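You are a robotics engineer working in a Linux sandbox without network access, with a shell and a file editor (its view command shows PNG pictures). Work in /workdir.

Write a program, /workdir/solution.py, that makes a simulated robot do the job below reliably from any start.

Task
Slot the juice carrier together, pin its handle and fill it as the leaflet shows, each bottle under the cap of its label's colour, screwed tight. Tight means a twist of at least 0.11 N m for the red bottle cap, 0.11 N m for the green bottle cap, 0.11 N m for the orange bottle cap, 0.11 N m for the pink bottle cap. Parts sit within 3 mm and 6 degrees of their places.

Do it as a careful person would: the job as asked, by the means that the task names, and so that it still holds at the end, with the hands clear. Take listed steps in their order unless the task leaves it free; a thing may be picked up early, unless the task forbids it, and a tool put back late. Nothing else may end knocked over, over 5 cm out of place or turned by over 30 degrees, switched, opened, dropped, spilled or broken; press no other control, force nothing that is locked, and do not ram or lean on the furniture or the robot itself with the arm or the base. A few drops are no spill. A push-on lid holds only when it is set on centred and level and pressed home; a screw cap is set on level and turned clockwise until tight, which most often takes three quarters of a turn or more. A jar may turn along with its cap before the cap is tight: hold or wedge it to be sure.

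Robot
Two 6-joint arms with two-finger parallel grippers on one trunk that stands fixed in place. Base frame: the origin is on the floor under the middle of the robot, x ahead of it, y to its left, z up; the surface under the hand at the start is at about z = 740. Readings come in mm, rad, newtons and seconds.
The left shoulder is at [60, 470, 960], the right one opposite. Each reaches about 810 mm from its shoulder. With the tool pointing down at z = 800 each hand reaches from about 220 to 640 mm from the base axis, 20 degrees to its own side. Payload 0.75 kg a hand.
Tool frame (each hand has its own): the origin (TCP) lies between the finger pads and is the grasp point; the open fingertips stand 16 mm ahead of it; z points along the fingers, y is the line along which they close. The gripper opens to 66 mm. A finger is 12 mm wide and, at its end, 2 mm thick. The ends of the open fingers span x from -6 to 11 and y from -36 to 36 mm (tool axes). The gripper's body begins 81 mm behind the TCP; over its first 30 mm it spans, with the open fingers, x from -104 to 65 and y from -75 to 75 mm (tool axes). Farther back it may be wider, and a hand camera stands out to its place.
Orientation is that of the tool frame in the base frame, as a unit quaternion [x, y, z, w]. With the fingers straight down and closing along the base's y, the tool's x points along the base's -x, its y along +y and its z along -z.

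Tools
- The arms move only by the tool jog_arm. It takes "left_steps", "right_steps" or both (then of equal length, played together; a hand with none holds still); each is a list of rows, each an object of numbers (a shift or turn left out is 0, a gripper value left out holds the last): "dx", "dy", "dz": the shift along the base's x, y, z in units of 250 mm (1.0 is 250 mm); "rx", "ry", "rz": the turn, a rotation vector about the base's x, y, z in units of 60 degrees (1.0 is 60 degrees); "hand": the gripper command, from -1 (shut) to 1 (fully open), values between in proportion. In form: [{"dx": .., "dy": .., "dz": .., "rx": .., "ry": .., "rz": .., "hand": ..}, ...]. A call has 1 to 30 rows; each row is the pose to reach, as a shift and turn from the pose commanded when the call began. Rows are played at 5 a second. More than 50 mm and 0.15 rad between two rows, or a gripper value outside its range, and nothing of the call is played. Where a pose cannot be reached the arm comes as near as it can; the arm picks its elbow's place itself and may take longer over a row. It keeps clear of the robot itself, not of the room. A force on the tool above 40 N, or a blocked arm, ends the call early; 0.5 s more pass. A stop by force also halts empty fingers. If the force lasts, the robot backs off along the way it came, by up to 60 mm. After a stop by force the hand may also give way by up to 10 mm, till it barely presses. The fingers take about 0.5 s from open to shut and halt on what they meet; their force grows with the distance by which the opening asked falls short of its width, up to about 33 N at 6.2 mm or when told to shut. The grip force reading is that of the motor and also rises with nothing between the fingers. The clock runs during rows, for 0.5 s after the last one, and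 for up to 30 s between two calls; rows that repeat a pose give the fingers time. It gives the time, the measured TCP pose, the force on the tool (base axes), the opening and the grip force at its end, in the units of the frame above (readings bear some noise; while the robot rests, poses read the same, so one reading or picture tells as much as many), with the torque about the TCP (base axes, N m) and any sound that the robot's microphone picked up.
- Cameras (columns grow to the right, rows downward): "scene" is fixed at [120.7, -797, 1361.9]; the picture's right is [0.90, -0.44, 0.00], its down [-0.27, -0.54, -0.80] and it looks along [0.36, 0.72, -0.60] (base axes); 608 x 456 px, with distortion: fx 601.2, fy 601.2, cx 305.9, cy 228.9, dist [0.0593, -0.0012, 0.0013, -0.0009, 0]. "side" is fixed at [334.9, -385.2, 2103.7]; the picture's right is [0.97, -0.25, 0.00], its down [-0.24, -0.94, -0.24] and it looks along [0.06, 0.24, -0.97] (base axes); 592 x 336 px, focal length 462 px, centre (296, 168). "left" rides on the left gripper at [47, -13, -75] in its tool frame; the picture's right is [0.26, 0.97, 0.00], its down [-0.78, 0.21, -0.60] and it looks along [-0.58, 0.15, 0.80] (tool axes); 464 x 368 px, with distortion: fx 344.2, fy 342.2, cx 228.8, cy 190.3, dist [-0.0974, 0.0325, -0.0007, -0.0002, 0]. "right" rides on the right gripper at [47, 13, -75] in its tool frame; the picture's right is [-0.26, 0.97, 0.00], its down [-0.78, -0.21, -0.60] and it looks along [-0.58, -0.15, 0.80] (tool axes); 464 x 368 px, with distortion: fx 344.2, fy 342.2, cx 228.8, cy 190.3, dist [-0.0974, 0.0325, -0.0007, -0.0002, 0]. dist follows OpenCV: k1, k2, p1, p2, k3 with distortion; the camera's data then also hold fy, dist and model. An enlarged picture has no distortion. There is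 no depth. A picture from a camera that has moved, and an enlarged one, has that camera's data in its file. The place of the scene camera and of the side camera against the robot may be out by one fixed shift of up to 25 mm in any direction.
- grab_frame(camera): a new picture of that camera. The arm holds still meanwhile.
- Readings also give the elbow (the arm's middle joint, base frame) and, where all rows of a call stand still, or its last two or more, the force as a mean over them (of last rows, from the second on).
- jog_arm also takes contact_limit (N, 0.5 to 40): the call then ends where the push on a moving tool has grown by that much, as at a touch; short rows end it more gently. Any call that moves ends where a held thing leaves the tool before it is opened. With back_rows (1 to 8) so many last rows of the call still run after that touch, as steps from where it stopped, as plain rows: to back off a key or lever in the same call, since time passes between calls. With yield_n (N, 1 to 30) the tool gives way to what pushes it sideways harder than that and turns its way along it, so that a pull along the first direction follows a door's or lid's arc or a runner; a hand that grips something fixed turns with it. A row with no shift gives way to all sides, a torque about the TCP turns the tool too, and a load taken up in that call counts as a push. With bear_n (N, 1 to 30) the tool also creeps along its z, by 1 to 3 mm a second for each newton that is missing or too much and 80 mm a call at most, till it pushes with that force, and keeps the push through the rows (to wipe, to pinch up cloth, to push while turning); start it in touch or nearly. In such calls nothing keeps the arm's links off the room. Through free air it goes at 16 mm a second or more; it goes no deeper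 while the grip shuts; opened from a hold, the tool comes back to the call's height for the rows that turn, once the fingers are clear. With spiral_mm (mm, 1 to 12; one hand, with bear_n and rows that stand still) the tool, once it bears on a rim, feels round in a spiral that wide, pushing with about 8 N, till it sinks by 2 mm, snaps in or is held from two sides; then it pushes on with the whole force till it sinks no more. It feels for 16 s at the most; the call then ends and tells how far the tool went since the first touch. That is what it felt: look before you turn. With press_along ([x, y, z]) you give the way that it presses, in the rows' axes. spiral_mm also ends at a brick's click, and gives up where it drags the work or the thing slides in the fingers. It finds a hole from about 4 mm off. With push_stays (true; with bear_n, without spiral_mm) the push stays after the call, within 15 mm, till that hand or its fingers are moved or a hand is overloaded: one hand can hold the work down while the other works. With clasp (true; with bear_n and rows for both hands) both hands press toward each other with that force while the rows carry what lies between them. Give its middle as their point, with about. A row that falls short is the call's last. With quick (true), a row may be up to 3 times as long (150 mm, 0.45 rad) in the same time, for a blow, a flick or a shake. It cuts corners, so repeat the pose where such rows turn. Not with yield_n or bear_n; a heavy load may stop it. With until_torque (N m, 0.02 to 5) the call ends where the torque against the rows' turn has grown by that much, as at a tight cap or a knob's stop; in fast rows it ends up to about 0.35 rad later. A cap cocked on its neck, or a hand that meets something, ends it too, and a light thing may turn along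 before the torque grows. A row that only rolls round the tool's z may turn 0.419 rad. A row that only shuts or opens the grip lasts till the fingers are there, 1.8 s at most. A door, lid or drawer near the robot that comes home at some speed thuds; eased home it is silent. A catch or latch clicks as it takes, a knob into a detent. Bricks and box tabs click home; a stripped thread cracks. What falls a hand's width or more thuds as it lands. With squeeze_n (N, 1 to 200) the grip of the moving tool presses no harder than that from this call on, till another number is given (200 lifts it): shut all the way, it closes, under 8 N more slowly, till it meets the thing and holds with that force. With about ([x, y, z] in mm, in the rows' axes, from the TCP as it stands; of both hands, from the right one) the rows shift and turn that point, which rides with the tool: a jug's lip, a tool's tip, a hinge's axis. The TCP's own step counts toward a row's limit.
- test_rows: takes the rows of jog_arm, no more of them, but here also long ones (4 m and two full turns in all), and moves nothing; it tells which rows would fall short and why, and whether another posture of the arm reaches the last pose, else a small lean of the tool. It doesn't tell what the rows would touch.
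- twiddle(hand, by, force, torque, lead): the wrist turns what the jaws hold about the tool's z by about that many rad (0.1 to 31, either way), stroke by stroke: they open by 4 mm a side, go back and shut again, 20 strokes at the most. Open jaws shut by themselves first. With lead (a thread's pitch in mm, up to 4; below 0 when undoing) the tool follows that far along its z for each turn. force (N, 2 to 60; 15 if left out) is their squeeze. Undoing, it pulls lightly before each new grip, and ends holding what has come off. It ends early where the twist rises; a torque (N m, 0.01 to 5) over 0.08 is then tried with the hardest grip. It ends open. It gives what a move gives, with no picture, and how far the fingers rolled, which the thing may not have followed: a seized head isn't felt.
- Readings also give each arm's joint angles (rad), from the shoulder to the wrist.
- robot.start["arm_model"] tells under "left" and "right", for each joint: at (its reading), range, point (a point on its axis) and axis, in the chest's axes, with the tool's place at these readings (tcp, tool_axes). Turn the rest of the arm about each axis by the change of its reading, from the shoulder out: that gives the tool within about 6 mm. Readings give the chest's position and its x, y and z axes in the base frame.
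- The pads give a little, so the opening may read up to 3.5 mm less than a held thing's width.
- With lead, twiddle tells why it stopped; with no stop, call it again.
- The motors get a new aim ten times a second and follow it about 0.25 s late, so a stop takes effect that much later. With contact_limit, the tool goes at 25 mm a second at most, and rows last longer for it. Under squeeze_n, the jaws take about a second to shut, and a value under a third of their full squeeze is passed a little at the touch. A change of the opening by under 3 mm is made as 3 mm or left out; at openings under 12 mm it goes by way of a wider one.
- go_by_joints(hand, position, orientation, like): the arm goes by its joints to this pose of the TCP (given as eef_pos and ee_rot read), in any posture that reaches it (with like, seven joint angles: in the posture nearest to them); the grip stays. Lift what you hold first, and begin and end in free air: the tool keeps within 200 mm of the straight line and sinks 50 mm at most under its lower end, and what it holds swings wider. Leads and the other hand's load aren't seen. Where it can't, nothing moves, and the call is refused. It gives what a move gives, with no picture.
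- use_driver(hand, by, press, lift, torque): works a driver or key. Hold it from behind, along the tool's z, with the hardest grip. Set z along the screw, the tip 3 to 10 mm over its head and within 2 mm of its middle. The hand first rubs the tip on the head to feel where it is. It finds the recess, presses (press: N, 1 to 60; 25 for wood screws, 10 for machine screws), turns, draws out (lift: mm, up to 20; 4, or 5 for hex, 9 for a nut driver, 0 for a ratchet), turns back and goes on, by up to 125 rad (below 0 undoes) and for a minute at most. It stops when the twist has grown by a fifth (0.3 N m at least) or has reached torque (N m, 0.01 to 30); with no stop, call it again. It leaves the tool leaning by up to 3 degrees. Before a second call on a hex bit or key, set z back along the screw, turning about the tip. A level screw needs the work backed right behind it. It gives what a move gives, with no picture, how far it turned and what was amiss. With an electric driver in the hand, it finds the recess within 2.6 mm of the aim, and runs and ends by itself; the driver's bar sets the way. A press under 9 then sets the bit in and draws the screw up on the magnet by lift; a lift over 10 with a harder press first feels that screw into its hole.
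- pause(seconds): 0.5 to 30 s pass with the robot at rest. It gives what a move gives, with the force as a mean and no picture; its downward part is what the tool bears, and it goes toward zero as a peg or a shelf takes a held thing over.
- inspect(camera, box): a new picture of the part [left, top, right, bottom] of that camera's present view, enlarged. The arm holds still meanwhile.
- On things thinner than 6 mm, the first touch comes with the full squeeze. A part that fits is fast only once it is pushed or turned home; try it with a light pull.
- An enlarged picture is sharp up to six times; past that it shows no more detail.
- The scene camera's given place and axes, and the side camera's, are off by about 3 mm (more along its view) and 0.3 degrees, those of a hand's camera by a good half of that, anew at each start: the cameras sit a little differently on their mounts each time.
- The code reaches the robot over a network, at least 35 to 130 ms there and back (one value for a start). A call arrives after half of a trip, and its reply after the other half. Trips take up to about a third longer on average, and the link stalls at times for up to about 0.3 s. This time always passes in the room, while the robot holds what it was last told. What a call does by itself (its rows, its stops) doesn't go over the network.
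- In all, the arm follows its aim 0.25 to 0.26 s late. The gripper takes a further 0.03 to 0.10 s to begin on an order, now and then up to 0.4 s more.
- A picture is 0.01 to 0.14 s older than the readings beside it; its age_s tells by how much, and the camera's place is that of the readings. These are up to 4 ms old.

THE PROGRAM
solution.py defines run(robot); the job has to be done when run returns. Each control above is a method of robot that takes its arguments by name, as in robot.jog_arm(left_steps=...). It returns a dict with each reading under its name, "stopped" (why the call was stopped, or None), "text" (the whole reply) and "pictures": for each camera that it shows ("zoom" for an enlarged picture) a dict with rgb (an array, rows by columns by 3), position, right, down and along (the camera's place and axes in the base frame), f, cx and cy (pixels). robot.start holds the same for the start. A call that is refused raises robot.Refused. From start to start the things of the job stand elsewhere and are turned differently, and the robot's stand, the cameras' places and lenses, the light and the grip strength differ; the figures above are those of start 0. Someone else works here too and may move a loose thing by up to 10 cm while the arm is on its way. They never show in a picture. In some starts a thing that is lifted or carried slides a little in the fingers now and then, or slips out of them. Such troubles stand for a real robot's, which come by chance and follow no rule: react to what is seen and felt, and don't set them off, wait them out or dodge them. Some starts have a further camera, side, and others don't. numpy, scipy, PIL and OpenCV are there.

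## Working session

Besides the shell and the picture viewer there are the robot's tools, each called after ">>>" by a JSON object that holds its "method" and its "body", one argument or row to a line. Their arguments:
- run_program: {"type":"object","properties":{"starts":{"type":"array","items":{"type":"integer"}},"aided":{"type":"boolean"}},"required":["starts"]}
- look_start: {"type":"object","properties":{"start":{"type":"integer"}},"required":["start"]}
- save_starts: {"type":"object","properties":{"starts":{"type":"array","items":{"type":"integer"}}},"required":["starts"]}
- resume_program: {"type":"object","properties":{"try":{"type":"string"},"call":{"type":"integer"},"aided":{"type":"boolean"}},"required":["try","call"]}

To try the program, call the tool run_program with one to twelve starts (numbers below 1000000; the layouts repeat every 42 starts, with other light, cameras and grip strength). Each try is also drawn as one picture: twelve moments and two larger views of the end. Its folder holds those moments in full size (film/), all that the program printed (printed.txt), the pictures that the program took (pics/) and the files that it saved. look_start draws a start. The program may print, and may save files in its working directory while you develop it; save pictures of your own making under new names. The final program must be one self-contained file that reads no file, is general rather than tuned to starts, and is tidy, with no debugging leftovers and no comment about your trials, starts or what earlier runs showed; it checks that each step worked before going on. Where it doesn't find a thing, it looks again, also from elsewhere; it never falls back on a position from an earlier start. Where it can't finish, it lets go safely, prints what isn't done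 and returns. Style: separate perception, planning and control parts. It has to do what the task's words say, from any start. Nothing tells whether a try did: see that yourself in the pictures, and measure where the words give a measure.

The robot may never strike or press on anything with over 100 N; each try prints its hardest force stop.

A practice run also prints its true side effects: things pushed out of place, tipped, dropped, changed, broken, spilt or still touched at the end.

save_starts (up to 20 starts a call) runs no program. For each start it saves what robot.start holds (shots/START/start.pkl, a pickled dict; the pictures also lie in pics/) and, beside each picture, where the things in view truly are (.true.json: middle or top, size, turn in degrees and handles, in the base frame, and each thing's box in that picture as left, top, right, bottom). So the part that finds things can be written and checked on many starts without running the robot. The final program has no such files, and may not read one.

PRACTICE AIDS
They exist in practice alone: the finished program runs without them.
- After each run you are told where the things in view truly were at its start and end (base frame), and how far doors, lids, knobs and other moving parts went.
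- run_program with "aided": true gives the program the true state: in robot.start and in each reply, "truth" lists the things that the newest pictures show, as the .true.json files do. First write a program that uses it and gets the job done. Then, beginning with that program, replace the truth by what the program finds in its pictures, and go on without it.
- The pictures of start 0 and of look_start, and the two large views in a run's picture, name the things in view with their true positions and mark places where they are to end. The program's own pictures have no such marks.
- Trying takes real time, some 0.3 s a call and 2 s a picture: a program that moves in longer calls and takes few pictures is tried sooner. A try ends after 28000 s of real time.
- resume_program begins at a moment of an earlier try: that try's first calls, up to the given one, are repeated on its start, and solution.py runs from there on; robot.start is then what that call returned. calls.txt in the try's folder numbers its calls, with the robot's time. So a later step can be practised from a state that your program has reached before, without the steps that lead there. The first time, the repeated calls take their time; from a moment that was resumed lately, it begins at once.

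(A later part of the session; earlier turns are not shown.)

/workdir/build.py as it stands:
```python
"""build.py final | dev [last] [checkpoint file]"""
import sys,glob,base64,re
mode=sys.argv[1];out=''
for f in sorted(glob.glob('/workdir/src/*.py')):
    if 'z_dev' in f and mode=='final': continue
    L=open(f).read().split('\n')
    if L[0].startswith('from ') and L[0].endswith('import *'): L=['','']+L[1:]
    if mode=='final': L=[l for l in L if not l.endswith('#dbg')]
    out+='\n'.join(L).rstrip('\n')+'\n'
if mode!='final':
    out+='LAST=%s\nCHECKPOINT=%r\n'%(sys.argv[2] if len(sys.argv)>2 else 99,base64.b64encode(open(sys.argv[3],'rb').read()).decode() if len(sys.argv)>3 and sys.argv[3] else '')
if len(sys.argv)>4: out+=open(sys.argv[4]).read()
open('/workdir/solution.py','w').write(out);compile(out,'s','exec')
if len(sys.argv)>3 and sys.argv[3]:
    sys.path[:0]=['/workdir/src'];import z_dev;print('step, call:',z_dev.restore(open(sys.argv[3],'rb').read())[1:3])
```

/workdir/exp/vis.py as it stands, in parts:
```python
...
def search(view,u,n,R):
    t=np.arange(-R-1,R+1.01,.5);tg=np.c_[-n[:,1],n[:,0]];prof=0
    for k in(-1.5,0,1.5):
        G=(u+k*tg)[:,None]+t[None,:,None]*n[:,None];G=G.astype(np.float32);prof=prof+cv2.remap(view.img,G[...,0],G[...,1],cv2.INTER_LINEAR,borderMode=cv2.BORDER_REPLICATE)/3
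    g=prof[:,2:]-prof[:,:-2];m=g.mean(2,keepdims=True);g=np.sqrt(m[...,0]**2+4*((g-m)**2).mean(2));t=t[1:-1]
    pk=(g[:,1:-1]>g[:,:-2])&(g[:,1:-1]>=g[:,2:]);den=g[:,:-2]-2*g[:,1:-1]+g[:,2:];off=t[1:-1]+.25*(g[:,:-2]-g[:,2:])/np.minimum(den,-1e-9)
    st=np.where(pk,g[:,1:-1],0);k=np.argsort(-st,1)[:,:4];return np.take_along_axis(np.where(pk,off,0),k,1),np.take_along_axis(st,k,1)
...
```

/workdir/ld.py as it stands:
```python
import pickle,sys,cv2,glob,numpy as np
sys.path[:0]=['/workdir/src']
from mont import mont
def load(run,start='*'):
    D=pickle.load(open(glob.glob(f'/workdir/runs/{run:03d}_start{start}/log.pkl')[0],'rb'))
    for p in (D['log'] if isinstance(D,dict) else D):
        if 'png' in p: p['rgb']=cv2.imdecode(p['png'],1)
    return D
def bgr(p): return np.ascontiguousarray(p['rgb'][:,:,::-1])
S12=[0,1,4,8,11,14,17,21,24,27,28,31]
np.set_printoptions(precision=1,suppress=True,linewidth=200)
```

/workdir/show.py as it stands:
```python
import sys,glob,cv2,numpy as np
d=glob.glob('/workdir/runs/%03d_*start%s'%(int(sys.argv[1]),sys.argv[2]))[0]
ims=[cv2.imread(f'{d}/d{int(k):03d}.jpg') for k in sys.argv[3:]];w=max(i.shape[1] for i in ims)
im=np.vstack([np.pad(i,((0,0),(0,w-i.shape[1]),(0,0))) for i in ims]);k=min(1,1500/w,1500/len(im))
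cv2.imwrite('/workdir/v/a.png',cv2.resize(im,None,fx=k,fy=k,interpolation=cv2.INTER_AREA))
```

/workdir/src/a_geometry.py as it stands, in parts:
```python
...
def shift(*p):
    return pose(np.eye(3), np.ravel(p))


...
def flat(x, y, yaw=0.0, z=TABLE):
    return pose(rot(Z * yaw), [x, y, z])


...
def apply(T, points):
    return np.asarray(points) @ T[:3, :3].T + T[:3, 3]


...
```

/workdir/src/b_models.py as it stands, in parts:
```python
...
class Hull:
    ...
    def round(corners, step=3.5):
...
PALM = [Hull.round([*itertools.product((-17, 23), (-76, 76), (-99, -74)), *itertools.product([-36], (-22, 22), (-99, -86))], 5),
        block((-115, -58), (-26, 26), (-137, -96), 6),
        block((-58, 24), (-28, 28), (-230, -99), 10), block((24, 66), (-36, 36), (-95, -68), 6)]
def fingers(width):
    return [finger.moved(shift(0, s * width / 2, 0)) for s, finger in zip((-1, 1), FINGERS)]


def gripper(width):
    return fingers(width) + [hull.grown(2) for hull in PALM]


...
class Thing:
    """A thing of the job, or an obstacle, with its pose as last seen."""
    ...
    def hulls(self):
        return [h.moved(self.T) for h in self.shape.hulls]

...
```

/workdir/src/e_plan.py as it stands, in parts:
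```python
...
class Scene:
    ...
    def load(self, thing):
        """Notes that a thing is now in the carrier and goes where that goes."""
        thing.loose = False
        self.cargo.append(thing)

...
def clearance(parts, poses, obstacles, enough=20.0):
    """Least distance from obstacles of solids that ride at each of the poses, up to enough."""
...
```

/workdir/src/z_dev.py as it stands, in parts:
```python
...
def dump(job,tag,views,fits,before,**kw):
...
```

```bash
cd /workdir; cat > t10.py <<'E'
from dbg import *
from e_plan import *
import re
D=pickle.load(open('runs/018_start0/body.bin','rb'));st=Thing('stand',flat(0,0)).hulls()
rows=[]
for side,P,t in D:
    m=re.search(r'\(row (\d+): ([^;]*); short by ([\d.]+)',t)
    if m and 'body' not in m[2]: continue
    if m and int(m[1])<=5: print('early',t[:100]);continue
    T=shift(float(m[3]),0,0)@P[int(m[1])-1] if m else P[-1]
    c=[clearance([h],T,st,90) for h in gripper(66)]
    low=[apply(T,h.corners) for h in gripper(66)]
    rows.append((bool(m),side,T,c))
    if m and len(rows)%3==0: print(side[0],T[:3,3].round(),'z-axis',T[:3,2].round(2),'x',T[:3,0].round(2),np.round(c))
hit=np.array([min(r[3]) for r in rows if r[0]]);free=np.array([min(r[3]) for r in rows if not r[0]])
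print(len(hit),np.percentile(hit,[0,10,50,90,100]),len(free),np.percentile(free,[0,10,50,90,100]))
pickle.dump(rows,open('old/body.pkl','wb'))
E
python t10.py
```

```text
l [237. 198. 773.] z-axis [-0.1  0.2 -1. ] x [-0.7 -0.7 -0.1] [87. 17. 43. 90. 63. 27.]
l [242. 344. 797.] z-axis [ 0.1 -0.1 -1. ] x [-0.4  0.9 -0.1] [19. 90. 63. 90. 74. 43.]
l [221. 416. 781.] z-axis [-0.  -0.1 -1. ] x [-0.9 -0.3  0.1] [44. 17. 26. 90. 33.  2.]
l [225.  27. 751.] z-axis [-0.2 -0.5 -0.8] x [ 0.7  0.6 -0.5] [13. 79. 13. 52. 43. 67.]
l [236.  -6. 769.] z-axis [-0.1 -0.1 -1. ] x [ 0.6  0.8 -0.1] [16. 90. 38. 68. 63. 63.]
l [230. -39. 827.] z-axis [ 0.2 -0.2 -1. ] x [-0.1 -1.   0.1] [90. 22. 77. 90. 90. 85.]
l [234.  89. 800.] z-axis [-0.  -0.2 -1. ] x [-0.1 -1.   0.2] [90. 19. 64. 66. 81. 67.]
l [217. 243. 748.] z-axis [-0.3 -0.3 -0.9] x [-0.8 -0.5  0.4] [61. 13. 18. 90. 51. 23.]
l [198. 322. 800.] z-axis [-0.1  0.  -1. ] x [-1.  -0.1  0.1] [19. 15. 32. 90. 69. 41.]
l [197. 374. 750.] z-axis [-0.6 -0.2 -0.8] x [-0.7 -0.3  0.6] [30.  6. 34. 90. 65. 30.]
l [231. 331. 751.] z-axis [-0.1 -0.1 -1. ] x [ 0.8  0.6 -0.1] [14. 78. 23. 48. 48. 69.]
early left hand would fall short: row 5, 6, 7, 8, 9, 10, 11, 12, 13, 14, 15, 16, 17, 18, 19, 20, 21, 22, 2
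l [247.  36. 794.] z-axis [ 0.2 -0.1 -1. ] x [-0.7 -0.7 -0.1] [72. 18. 45. 88. 78. 42.]
l [234. 200. 763.] z-axis [-0.1  0.3 -1. ] x [0.7 0.7 0.1] [16. 85. 38. 31. 45. 66.]
l [224. 256. 777.] z-axis [ 0.   0.1 -1. ] x [-0.9 -0.3 -0.1] [43. 17. 43. 90. 68. 34.]
l [223. 161. 778.] z-axis [ 0.1 -0.  -1. ] x [ 1.  -0.2  0.1] [37. 19. 45. 57. 66. 65.]
l [239. 264. 769.] z-axis [ 0.1 -0.1 -1. ] x [0.9 0.5 0.1] [16. 65. 29. 49. 56. 65.]
l [234. -34. 768.] z-axis [-0.1 -0.3 -1. ] x [ 0.   1.  -0.3] [15. 90. 33. 73. 55. 39.]
l [256. 428. 758.] z-axis [ 0.   0.1 -1. ] x [0.2 1.  0.1] [27. 90. 27. 38. 50. 61.]
l [225. 360. 820.] z-axis [-0.1  0.6 -0.8] x [-0.3  0.8  0.6] [20. 89. 62. 66. 64. 57.]
l [201.  91. 820.] z-axis [-0.4 -0.  -0.9] x [ 0.8  0.4 -0.3] [15. 41. 79. 90. 90. 74.]
l [218. 221. 812.] z-axis [-0.1 -0.2 -1. ] x [ 0.7 -0.7  0.1] [68. 19. 71. 67. 90. 76.]
l [212. 201. 787.] z-axis [-0.3  0.  -0.9] x [ 0.8  0.6 -0.2] [17. 58. 58. 83. 76. 69.]
l [208. 428. 799.] z-axis [-0.5  0.  -0.9] x [-0.8  0.4  0.5] [17. 43. 66. 90. 85. 32.]
l [275.  14. 748.] z-axis [ 0.5  0.4 -0.8] x [-0.7 -0.4 -0.6] [80. 24. 10. 81. 25.  1.]
l [240. 141. 794.] z-axis [ 0.1  0.1 -1. ] x [0.6 0.8 0.1] [21. 89. 63. 78. 85. 60.]
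l [235. 362. 765.] z-axis [-0.2  0.4 -0.9] x [ 0.  -0.9 -0.5] [90. 22. 26. 74. 62. 49.]
l [226. 260. 782.] z-axis [-0.2  0.5 -0.8] x [0.  0.8 0.5] [16. 90. 38. 57. 57. 53.]
l [236. 397. 757.] z-axis [-0.1  0.2 -1. ] x [ 0.2 -0.9 -0.2] [90. 16. 25. 42. 56. 52.]
l [196. 106. 759.] z-axis [-0.5  0.1 -0.8] x [ 0.8 -0.2 -0.6] [30. 11. 37. 67. 55. 77.]
l [242. -63. 791.] z-axis [ 0.4 -0.1 -0.9] x [ 0.9 -0.4  0.4] [47. 19. 45. 34. 57. 60.]
l [231.  32. 821.] z-axis [ 0.1 -0.1 -1. ] x [ 0.3  1.  -0.1] [21. 90. 80. 90. 90. 75.]
early left hand would fall short: row 5, 6, 7, 8, 9, 10, 11, 12, 13, 14, 15, 16, 17, 18, 19, 20, 21, 22, 2
r [ 205. -333.  805.] z-axis [-0.5 -0.1 -0.8] x [-0.8  0.3  0.5] [18. 36. 60. 90. 88. 65.]
r [ 246. -137.  749.] z-axis [ 0.2  0.1 -1. ] x [-0.8  0.5 -0.1] [14. 65.  9. 90. 33. -2.]
r [ 234. -110.  809.] z-axis [ 0.   0.3 -0.9] x [-0.2  0.9  0.3] [20. 90. 61. 60. 75. 73.]
r [285. -95. 756.] z-axis [ 0.5  0.4 -0.8] x [-0.6 -0.5 -0.6] [90. 28. 10. 79. 29. 11.]
r [ 234. -383.  784.] z-axis [-0.1  0.1 -1. ] x [-0.6 -0.8  0. ] [89. 18. 55. 90. 64. 29.]
r [ 298. -239.  766.] z-axis [ 0.4 -0.4 -0.8] x [ 0.5 -0.6  0.6] [90. 44. 27.  1. 29. 77.]
r [ 214. -158.  794.] z-axis [ 0.1 -0.  -1. ] x [-1.  -0.1 -0.1] [27. 20. 59. 90. 86. 51.]
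r [ 299. -480.  796.] z-axis [ 0.3 -0.6 -0.8] x [ 0.7 -0.5  0.6] [90. 55. 49. 13. 49. 90.]
r [ 201. -270.  823.] z-axis [ 0.2 -0.2 -0.9] x [-1.   0.2 -0.2] [21. 25. 70. 90. 90. 62.]
r [ 195. -164.  761.] z-axis [-0.5  0.2 -0.8] x [ 0.8 -0.2 -0.6] [29. 11. 35. 65. 52. 75.]
r [ 234. -304.  830.] z-axis [ 0.4 -0.2 -0.9] x [-0.5  0.8 -0.4] [22. 69. 50. 84. 85. 56.]
r [228. -75. 786.] z-axis [-0.1 -0.3 -1. ] x [-0.7  0.7 -0.1] [17. 74. 51. 90. 70. 35.]
r [ 273. -200.  781.] z-axis [ 0.3  0.  -1. ] x [ 0.2 -1.   0.1] [90. 30. 28. 57. 62. 55.]
r [246.  40. 751.] z-axis [-0.1  0.6 -0.8] x [-0.5  0.7  0.6] [20. 90.  9. 90. 54. 28.]
r [ 239. -391.  758.] z-axis [-0.2 -0.5 -0.8] x [-0.3 -0.8  0.6] [90. 18. 14. 86. 56. 36.]
r [ 242. -164.  809.] z-axis [ 0.2  0.2 -1. ] x [ 0.7 -0.8 -0. ] [79. 22. 56. 90. 90. 61.]
r [ 247. -350.  791.] z-axis [ 0.1  0.5 -0.8] x [0.3 0.8 0.5] [17. 90. 30. 18. 34. 59.]
r [ 240. -157.  752.] z-axis [-0.1  0.2 -1. ] x [0.3 0.9 0.1] [18. 90. 29. 29. 44. 59.]
r [ 307. -137.  770.] z-axis [ 0.3  0.1 -0.9] x [ 1.  -0.1  0.3] [90. 90. 78. 23. 54. 90.]
r [ 276. -453.  821.] z-axis [ 0.2 -0.3 -0.9] x [ 0.9 -0.2  0.2] [86. 66. 58. -3. 37. 90.]
r [ 206. -227.  808.] z-axis [-0.1  0.2 -1. ] x [-1.   0.2  0.1] [17. 32. 62. 90. 90. 67.]
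r [ 230. -423.  824.] z-axis [-0.   0.1 -1. ] x [-0.1 -1.  -0.1] [90. 17.  2. 61. 42. 32.]
r [241. -96. 779.] z-axis [-0.   0.2 -1. ] x [0.5 0.9 0.2] [18. 90. 48. 45. 60. 58.]
r [ 242. -175.  784.] z-axis [ 0.1 -0.3 -0.9] x [-0.8  0.5 -0.3] [19. 69. 43. 90. 60. 21.]
r [ 229. -458.  766.] z-axis [-0.2 -0.4 -0.9] x [-0.4 -0.8  0.5] [87. 14. 23. 90. 58. 31.]
r [ 253. -185.  797.] z-axis [ 0.2  0.1 -1. ] x [-0.5  0.9 -0. ] [19. 90. 44. 81. 80. 47.]
r [245. -81. 802.] z-axis [ 0.3 -0.1 -0.9] x [ 0.7 -0.6  0.3] [66. 23. 58. 53. 73. 67.]
r [213. -52. 776.] z-axis [-0.4  0.2 -0.9] x [ 0.6 -0.7 -0.4] [62. 15. 44. 77. 70. 69.]
r [ 223. -122.  783.] z-axis [ 0.1  0.2 -1. ] x [ 1.  -0.3 -0. ] [42. 15. 35. 67. 69. 66.]
r [228. -56. 760.] z-axis [-0.2  0.1 -1. ] x [-0.7 -0.7  0.1] [79. 15. 39. 90. 57. 28.]
r [254. -64. 793.] z-axis [ 0.3 -0.5 -0.8] x [-0.7  0.5 -0.6] [19. 73. 37. 90. 51.  8.]
r [ 224. -347.  811.] z-axis [ 0.1 -0.2 -1. ] x [-0.8  0.6 -0.2] [20. 56. 37. 90. 86. 56.]
r [ 271. -359.  747.] z-axis [ 0.2 -0.3 -0.9] x [-0.3  0.8 -0.4] [28. 90. 12. 79. 49. 32.]
r [ 251. -365.  775.] z-axis [ 0.  -0.1 -1. ] x [1.  0.1 0. ] [49. 65. 49.  9. 52. 90.]
197 [-10.1   4.2  16.7  21.6  27.6] 1 [19.3 19.3 19.3 19.3 19.3]
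```

```bash
cd /workdir; sed -i 's/^        n=0$/        n=0;arm.grip(20)/' exp/body.py; sed -i 's/if n<4: print.*//' exp/body.py; python build.py dev 99 '' exp/body.py
```

```text
(no output)
```

>>> {"method": "run_program", "body": {
  "starts": [0],
  "aided": true
}}

```text
start 0: the program ran to its end; ended at 25 s after 214 calls; force stops 0; side effects: none; picture: runs/019_start0/film.png
truly, at the start (base frame, mm): carrier floor middle [427.0, -112.0, 762.0], turned -86.0 degrees; cross board middle [348.0, 137.0, 775.0], turned -93.0 degrees; cross board middle [382.0, 135.0, 775.0], turned -93.0 degrees; cross board middle [416.0, 134.0, 775.0], turned -93.0 degrees; side board middle [450.0, 132.0, 770.0], turned -93.0 degrees; side board middle [484.0, 130.0, 770.0], turned -93.0 degrees; handle board middle [518.0, 129.0, 814.0], turned -93.0 degrees; locking pin middle [284.0, 150.0, 748.0], turned 75.0 degrees; locking pin middle [274.0, 37.0, 748.0], turned 81.0 degrees; pomegranate juice bottle middle [376.0, -278.0, 788.0], turned -139.0 degrees; apple juice bottle middle [569.0, -172.0, 788.0], turned -121.0 degrees; orange juice bottle middle [645.0, -298.0, 788.0], turned 25.0 degrees; raspberry juice bottle middle [543.0, -253.0, 788.0], turned -7.0 degrees; red bottle cap middle [309.0, -254.0, 747.0], turned 153.0 degrees; green bottle cap middle [612.0, -416.0, 747.0], turned 26.0 degrees; orange bottle cap middle [253.0, -120.0, 747.0], turned 63.0 degrees
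truly, at the end (base frame, mm): carrier floor middle [427.0, -112.0, 762.0], turned -86.0 degrees; cross board middle [348.0, 137.0, 775.0], turned -93.0 degrees; cross board middle [382.0, 135.0, 775.0], turned -93.0 degrees; cross board middle [416.0, 134.0, 775.0], turned -93.0 degrees; side board middle [450.0, 132.0, 770.0], turned -93.0 degrees; side board middle [484.0, 130.0, 770.0], turned -93.0 degrees; handle board middle [518.0, 129.0, 814.0], turned -93.0 degrees; locking pin middle [284.0, 150.0, 748.0], turned 75.0 degrees; locking pin middle [274.0, 37.0, 748.0], turned 81.0 degrees; pomegranate juice bottle middle [376.0, -278.0, 788.0], turned -139.0 degrees; apple juice bottle middle [569.0, -172.0, 788.0], turned -121.0 degrees; orange juice bottle middle [645.0, -298.0, 788.0], turned 25.0 degrees; raspberry juice bottle middle [543.0, -253.0, 788.0], turned -7.0 degrees; red bottle cap middle [309.0, -254.0, 747.0], turned 153.0 degrees; green bottle cap middle [612.0, -416.0, 747.0], turned 26.0 degrees; orange bottle cap middle [253.0, -120.0, 747.0], turned 63.0 degrees
```

```bash
cd /workdir; cat > t10.py <<'E'
from dbg import *
from e_plan import *
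import re
from scipy.optimize import least_squares
def lim(run):
    D=pickle.load(open(f'runs/{run}_start0/body.bin','rb'));rows=[]
    for side,P,t in D:
        m=re.search(r'\(row (\d+): ([^;]*); short by ([\d.]+)',t)
        rows.append(None if m and ('body' not in m[2] or int(m[1])<=5) else (bool(m),side,shift(float(m[3]),0,0)@P[int(m[1])-1] if m else P[-1]))
    return rows
A,B=lim('018'),lim('019');print(len(A),len(B))
d=[a[2][0,3]-b[2][0,3] for a,b in zip(A,B) if a and b and a[0] and b[0]];print(np.percentile(d,[0,10,30,50,70,90,100]))
st=Thing('stand',flat(0,0)).hulls()
for R,w in((A,66),(B,20)):
    C=np.array([[clearance([h],r[2],st,90) for h in gripper(w)] for r in R if r and r[0]]);C=np.c_[C[:,:2].min(1),C[:,2:]]
    f=C[:,0]<23;print(w,f.sum(),len(f));print(np.round(C[~f][:45]).astype(int).tolist())
pickle.dump((A,B),open('old/body.pkl','wb'))
E
python t10.py
```

```text
206 206
[ 0.  0.  0.  7. 14. 22. 27.]
66 153 197
[[64, 52, 13, 47, 90], [25, 62, 34, 66, 81], [26, 15, 74, 53, 36], [23, 62, 90, 84, 34], [25, 19, 7, 34, 69], [23, 64, 60, 83, 83], [26, 13, 81, 57, 38], [51, 56, 18, 56, 89], [28, 18, 68, 60, 49], [27, 27, 38, 50, 61], [24, 10, 81, 25, 1], [30, 26, 58, 57, 51], [33, 22, 89, 31, -2], [39, 32, 90, 33, 1], [33, 13, 60, 58, 39], [25, 28, 22, 38, 76], [43, 47, 90, 58, 16], [28, 10, 79, 29, 11], [42, 46, 90, 66, 18], [25, 26, 17, 37, 61], [25, 24, 90, 35, 1], [44, 27, 1, 29, 77], [36, 23, 87, 29, 0], [55, 49, 13, 49, 90], [26, 16, 86, 34, 7], [30, 28, 57, 62, 55], [75, 65, 12, 52, 90], [40, 38, 90, 62, 14], [35, 35, 90, 47, 8], [25, 61, 9, 34, 82], [24, 11, 83, 49, 25], [90, 78, 23, 54, 90], [27, 27, 11, 26, 73], [66, 58, -3, 37, 90], [27, 46, 90, 68, 22], [37, 38, 90, 48, 8], [31, 17, 44, 46, 66], [24, 20, 55, 55, 47], [24, 25, 13, 35, 63], [32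, 34, 90, 56, 11], [41, 37, 90, 40, 7], [28, 12, 79, 49, 32], [26, 13, 81, 26, -3], [49, 49, 9, 52, 90]]
20 114 188
[[32, 19, 67, 53, 67], [78, 52, 13, 47, 90], [29, 13, 52, 43, 67], [27, 22, 10, 27, 73], [25, 62, 34, 66, 81], [48, 15, 74, 53, 36], [24, 28, 80, 58, 44], [23, 62, 90, 84, 34], [29, 23, 48, 48, 69], [45, 19, 7, 34, 69], [48, 13, 81, 57, 38], [34, 26, 66, 56, 65], [63, 56, 18, 56, 89], [27, 29, 49, 56, 65], [50, 18, 68, 60, 49], [50, 27, 38, 50, 61], [23, 63, 90, 90, 64], [27, 10, 40, 39, 50], [37, 10, 81, 25, 1], [44, 26, 74, 62, 49], [52, 26, 58, 57, 51], [44, 20, 88, 60, 41], [38, 25, 42, 56, 52], [38, 22, 89, 31, -2], [42, 32, 90, 33, 1], [42, 13, 60, 58, 39], [36, 11, 66, 60, 47], [43, 28, 22, 38, 76], [23, 24, 87, 36, -4], [26, 9, 90, 33, -2], [44, 47, 90, 58, 16], [26, 16, 44, 43, 69], [24, 6, 90, 40, 3], [43, 10, 79, 29, 11], [45, 46, 90, 66, 18], [46, 26, 17, 37, 61], [32, 24, 90, 35, 1], [62, 27, 1, 29, 77], [42, 23, 87, 29, 0], [43, 22, 84, 48, 25], [72, 49, 13, 49, 90], [32, 15, 86, 35, 4], [40, 16, 86, 34, 7], [23, 45, 67, 71, 56], [24, -8, 41, 39, 44]]
```

```bash
cd /workdir; cat > t10.py <<'E'
from dbg import *
from e_plan import *
from scipy.optimize import least_squares
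A,B=pickle.load(open('old/body.pkl','rb'))
S=[(r[2],w,r[1]) for R,w in((A,66),(B,20)) for r in R if r and r[0] and abs(r[2][1,3])<330]
pts=[[apply(T,h.points) for h in fingers(w)+PALM] for T,w,_ in S]
def res(p,full=False):
    a,b=p[:2];g=np.r_[p[2],p[2],p[3:7]];out=[]
    for P in pts:
        d=[]
        for q in P:
            u=np.c_[q[:,0]-a,q[:,2]-b];d.append((np.linalg.norm(u.clip(0),axis=1)+np.minimum(u.max(1),0)).min())
        d=np.array(d)-g;out.append(d if full else d.min())
    return np.array(out)
for a0,b0 in((163,802),(163,830),(175,815),(150,850)):
    r=least_squares(res,[a0,b0,10,10,10,10,10],loss='soft_l1',f_scale=2);print(r.x,r.cost,np.percentile(res(r.x),[0,5,25,50,75,95,100]))
F=res(r.x,True)
for k in np.argsort(-F.min(1))[:14]: T=S[k][0];print(S[k][1:],T[:3,3],T[:3,2].round(2),T[:3,0].round(2),F[k])
E
python t10.py
```

```text
[177.7 835.4  -1.1  -2.3  -7.1   4.3 -12.4] 483.14642585187585 [-10.5  -3.6  -1.3   0.1   0.9   3.3   8.9]
[ 188.8  846.3  -12.2  -13.4  -18.1 -835.9  -23.4] 482.22756057581887 [-10.4  -3.6  -1.1   0.1   0.9   3.2   9. ]
[177.3 835.6  -0.8  -1.9  -6.8   9.9 -12.3] 483.3598526783004 [-10.1  -3.7  -1.2   0.1   1.    3.4   9.3]
[180.1 837.7  -3.5  -4.8  -9.5   6.2 -14.7] 482.47874095643925 [-10.5  -3.6  -1.2   0.1   0.9   3.3   8.9]
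(20, 'right') [276.  -56.2 798.4] [ 0.5  0.1 -0.8] [-0.8 -0.1 -0.5] [ 39.7  31.6  34.4 126.7  32.8   8.9]
(66, 'right') [276.  -56.2 798.4] [ 0.5  0.1 -0.8] [-0.8 -0.1 -0.5] [ 43.2  28.3  34.4 126.7  32.8   8.9]
(66, 'right') [ 276.  -157.4  803.5] [ 0.6 -0.2 -0.8] [-0.8  0.  -0.6] [ 28.5  39.4  36.7 124.6  28.    8.8]
(20, 'right') [ 276.  -157.4  803.5] [ 0.6 -0.2 -0.8] [-0.8  0.  -0.6] [ 29.5  35.7  36.7 124.6  28.    8.8]
(66, 'right') [ 274.  -222.4  800.5] [ 0.5 -0.1 -0.8] [-0.8 -0.2 -0.5] [ 44.5  26.6  25.7 121.   27.8   7.7]
(20, 'right') [ 274.  -222.4  800.5] [ 0.5 -0.1 -0.8] [-0.8 -0.2 -0.5] [ 39.4  29.4  25.7 121.   27.8   7.7]
(66, 'right') [247.  -29.9 746. ] [ 0.1  0.1 -1. ] [-1.  -0.2 -0.1] [ 47.4  23.6  27.4 122.7  27.2   5.4]
(20, 'right') [247.  -29.9 746. ] [ 0.1  0.1 -1. ] [-1.  -0.2 -0.1] [ 42.   29.   27.4 122.7  27.2   5.4]
(20, 'right') [ 244.  -195.9  746.7] [ 0.  -0.1 -1. ] [-1.  -0.3  0. ] [ 42.6  27.4  24.5 120.9  26.3   4.4]
(66, 'right') [ 244.  -195.9  746.7] [ 0.  -0.1 -1. ] [-1.  -0.3  0. ] [ 48.9  21.1  24.5 120.9  26.3   4.4]
(66, 'right') [258.  -46.7 792. ] [ 0.4  0.2 -0.9] [-0.8 -0.3 -0.4] [ 45.3   8.5  18.3 113.6  30.2   4.1]
(20, 'right') [258.  -46.7 792. ] [ 0.4  0.2 -0.9] [-0.8 -0.3 -0.4] [ 36.6  16.8  18.3 113.6  30.2   4.1]
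(66, 'left') [206.   78.5 791.2] [-0.7 -0.1 -0.8] [-0.7 -0.3  0.6] [ 22.3   3.7  54.2 131.6  74.2  61.7]
(20, 'right') [ 197.  -228.   824.3] [-0.5 -0.3 -0.8] [-0.8 -0.   0.6] [  6.7   3.4  53.2 124.5  79.5  68.3]
```

```bash
cd /workdir; python show.py 17 0 44 45 46; grep -v '^   adv' runs/017_start21/printed.txt | sed -n '/step 8/,/step 13/p' | cut -c1-200
```

```text
== step 8 bringing the hole for pin 1 within reach call 334 t 443.5 real 447
site [ 393.1 -102.7] -93.36 4.05 from [ 393.1 -102.7] -93.36
== step 9 pushing pin 1 home call 334 t 443.5 real 448
plan pin None
plan pin (right 1.19 0.00 32 0 [])
#28 c342 sight pin right+scene+side m0.94/175 [0.1 -0.6 -0.2 | -0.0 0.0 -0.1] sd [0.3 0.1 0.8] colour 1.00
close_in miss [ 0.  -0.   1.1]
width 14.90
again 0.85 0.85 [-0.3 -0.3 -0.3 | -0.0 0.2 0.0]
#29 c356 load pin right+scene m0.85/75 [-0.3 -0.3 -0.3 | -0.0 0.2 0.0] sd [0.3 0.2 0.6]
again 0.88 0.97 [1.0 -0.3 1.6 | 0.1 2.8 0.4]
#30 c363 load pin right+scene m0.97/73 [1.0 -0.3 1.6 | 0.1 2.8 0.4] sd [0.3 0.2 0.7]
pin off [2.2 0.6 3. ]
plan pin (right 2.18 10.00 32 0 [])
#31 c371 sight pin right+scene m0.95/188 [-0.7 1.0 -0.4 | -0.1 -0.0 -1.5] sd [0.4 0.1 0.7] colour 1.00
close_in miss [ 0.9 -0.8  0.9]
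width 14.90
#32 c385 load pin right+scene m0.98/47 [-0.3 0.2 0.4 | 0.0 0.2 0.1] sd [0.5 0.2 0.7] m0.94/836 [-0.4 -0.4 1.0 | -0.5 -0.0 0.1] sd [0.2 0.1 0.2]
#33 c388 load pin right+scene m0.98/47 [-0.2 0.1 0.3 | 0.1 0.1 -0.2] sd [0.5 0.2 0.7] m0.94/836 [-0.2 -0.1 0.6 | -0.5 -0.0 0.0] sd [0.2 0.1 0.2]
#34 c397 load pin right+scene m0.94/32 [-0.0 0.0 0.3 | -0.0 0.7 -0.1] sd [0.6 0.2 0.7] m0.88/869 [-1.8 -2.9 2.9 | -0.1 -0.0 -1.3] sd [0.1 0.1 0.2]
pin off [ 1.  -1.2 -2.6]
#35 c401 seat pin right m0.69/59 [3.0 -0.6 0.4 | -0.7 -0.1 0.6] sd [0.3 0.2 0.3] m0.93/385 [0.7 5.0 0.7 | -0.1 -0.1 -0.0] sd [0.2 0.1 0.2]
MISFIT pin [-15.2 0.3 2.8 | -19.7 -0.0 0.6]
reach (1.04 left 0 [])
#36 c405 seat pin left m0.77/71 [-2.2 -0.0 -0.3 | 1.9 0.3 1.0] sd [0.2 0.2 0.3] m0.95/738 [0.6 -0.4 0.4 | 0.1 -0.1 0.0] sd [0.1 0.1 0.1]
span 59.62
close_in miss [-0.6  0.3  0.2]
squeezed 46.20
squeezed 36.50 4.50 [-0.3 -1.4  2. ]
squeezed 40.10 3.00 [-0.3 -1.4  2.4]
squeezed 42.20 1.50 [0.  0.2 2.6]
#37 c431 seat pin left m0.96/56 [-1.1 -2.1 -0.5 | 4.2 -0.5 -0.1] sd [0.2 0.2 0.3] m0.95/659 [2.2 -0.2 0.5 | -0.0 -0.1 0.2] sd [0.2 0.1 0.1]
MISFIT pin [-0.5 0.1 -0.1 | -14.7 -0.5 -0.3]
reach (2.32 left 0 [])
#38 c434 seat pin left m0.87/69 [-0.2 -1.0 0.2 | -1.2 -0.7 0.3] sd [0.3 0.1 0.3] m0.97/253 [0.2 0.2 -0.1 | -0.2 0.2 0.2] sd [0.1 0.3 0.2]
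roll 16.14
close_in miss [-0.5 -0.4 -0.5]
width 14.90
#39 c448 seat pin left m0.91/67 [-2.0 -0.7 -0.1 | -3.0 -0.8 0.7] sd [0.2 0.1 0.3] m0.99/163 [-0.0 -0.4 -0.5 | 0.0 0.3 0.7] sd [0.1 0.3 0.3]
MISFIT pin [-0.6 -0.3 -0.0 | -3.3 -0.8 -0.0]
== step 10 bringing the hole for pin 2 within reach call 448 t 618.6 real 600
site [ 374.5 -116. ] -63.37 4.03 from [ 393.8 -104.2] -93.37
drag plan (right 0.47 7 [])
#40 c454 sight floor right+scene+side m0.96/2455 [0.1 -0.8 0.7 | 0.0 -0.1 -0.2] sd [0.1 0.1 0.3] colour 1
close_in miss [0.  0.2 2.5]
width 5.20
drag None [1.2 -0.9 -0.9 | 0.0 -0.0 1.6]
#41 c471 sight floor right+scene+side m0.97/2578 [0.3 -1.3 0.7 | -0.0 -0.2 -1.6] sd [0.1 0.1 0.2] colour 1
== step 11 pushing pin 2 home call 471 t 649.5 real 626
plan pin None
plan pin (right 3.54 0.00 22 0 [])
#42 c478 sight pin right+scene m0.91/190 [-0.3 0.2 -0.1 | -0.0 0.1 -0.2] sd [0.3 0.1 0.8] colour 1.00
close_in miss [-0.6  0.   1.1]
width 14.90
#43 c491 load pin right+scene m0.97/66 [0.3 0.4 -0.2 | -0.1 -0.2 -0.5] sd [0.3 0.2 0.6]
#44 c495 load pin right m1.00/59 [-0.0 0.1 0.0 | -0.1 0.1 -0.1] sd [0.3 0.1 0.7]
pin off [-0.4  1.   0.1]
plan pin (right 5.15 10.00 32 0 [red bottle])
plan red bottle (right 1.00 0.00 42 0 [])
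#45 c503 sight red bottle right+scene+side m0.84/331 [-0.2 -0.4 0.5 | -0.2 0.0 0.0] sd [0.2 0.1 0.7] colour 0.69
close_in miss [-0.5 -0.2  0.2]
width 22.70
again 0.83 0.83 [0.5 0.0 -0.8 | 0.0 0.1 -0.0]
#46 c515 load red bottle right+scene+side m0.83/241 [0.5 0.0 -0.8 | 0.0 0.1 -0.0] sd [0.2 0.2 0.7]
plan pin (right 1.31 10.00 32 0 [])
#47 c532 sight pin right+scene m0.92/188 [0.1 -0.1 -0.0 | -0.1 -0.0 0.2] sd [0.4 0.1 0.7] colour 1.00
close_in miss [0.6 1.2 1. ]
width 14.90
#48 c548 load pin right+scene+side m0.94/126 [0.1 0.1 0.5 | -0.0 -0.5 -0.4] sd [0.2 0.2 0.3] m0.95/1010 [-0.5 -0.2 0.9 | -0.1 0.2 0.1] sd [0.1 0.1 0.2]
#49 c552 load pin right+scene+side m0.98/123 [-0.1 0.1 0.1 | -0.0 0.0 -0.3] sd [0.2 0.2 0.2] m0.95/1001 [-0.1 -0.0 1.1 | -0.2 0.1 -0.0] sd [0.1 0.1 0.2]
#50 c563 load pin right+scene+side m1.00/79 [-0.0 0.1 0.6 | -0.1 1.0 0.2] sd [0.2 0.2 0.3] m0.95/953 [-0.1 0.5 1.3 | -0.2 0.1 0.3] sd [0.1 0.2 0.2]
pin off [-1.6 -0.4 -0.1]
#51 c569 seat pin right+scene+side m0.72/181 [-2.5 -0.0 0.6 | -1.8 0.7 0.1] sd [0.2 0.1 0.2] m0.95/1129 [0.4 -0.1 1.6 | -0.1 0.1 -0.0] sd [0.1 0.2 0.2]
MISFIT pin [-15.4 0.2 0.4 | 17.1 0.7 0.2]
reach (0.88 right 0 [])
#52 c573 seat pin right+side m0.80/153 [0.0 -0.1 1.1 | -13.6 1.0 -0.4] sd [0.1 0.1 0.2] m0.90/1369 [0.5 0.0 1.0 | -0.1 -0.1 0.0] sd [0.1 0.1 0.1]
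span 58.24
close_in miss [ 0.   0.4 -0.2]
squeezed 46.00
squeezed 42.20 4.50 [1.  0.6 0.9]
#53 c590 seat pin right+side m0.95/126 [-0.1 0.9 0.0 | -7.0 -0.7 0.2] sd [0.1 0.1 0.2] m0.95/1289 [-1.2 0.6 0.8 | 0.1 -0.1 0.3] sd [0.1 0.1 0.1]
MISFIT pin [-1.1 -0.3 -0.6 | 12.1 -0.6 -0.2]
reach (2.20 right 0 [])
#54 c595 seat pin right+scene+side m0.88/129 [0.7 0.6 0.9 | 0.7 -0.0 -0.2] sd [0.2 0.1 0.2] m0.96/1062 [-0.1 -0.0 1.2 | -0.0 -0.0 -0.0] sd [0.1 0.2 0.2]
roll 12.77
close_in miss [-0.3 -0.4 -0.3]
width 14.90
#55 c608 seat pin right+scene+side m0.82/187 [0.0 0.6 0.1 | 2.5 -0.0 -0.2] sd [0.2 0.1 0.2] m0.97/1205 [-0.2 0.3 0.7 | -0.0 -0.2 0.0] sd [0.1 0.2 0.2]
MISFIT pin [-0.3 0.3 -1.0 | 2.8 -0.1 -0.3]
== step 12 bringing the cells within reach call 608 t 840.7 real 789
site [ 358.5 -132. ] -125.91 2.73 from [ 375.3 -115.8] -65.91
drag plan (right 0.68 13 [])
#56 c613 sight floor right+scene+side m0.97/2677 [0.3 -0.1 0.7 | 0.1 -0.2 0.1] sd [0.1 0.1 0.2] colour 1
close_in miss [ 0.5  0.1 -0.1]
width 5.20
drag None [-0.8 -1.2 -0.0 | 0.1 -0.1 -1.0]
#57 c626 sight floor right+scene+side m0.95/2576 [-0.8 1.0 1.1 | 0.1 -0.0 1.3] sd [0.1 0.1 0.2] colour 1
== step 13 standing the orange bottle in its cell call 626 t 867.8 real 813
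```

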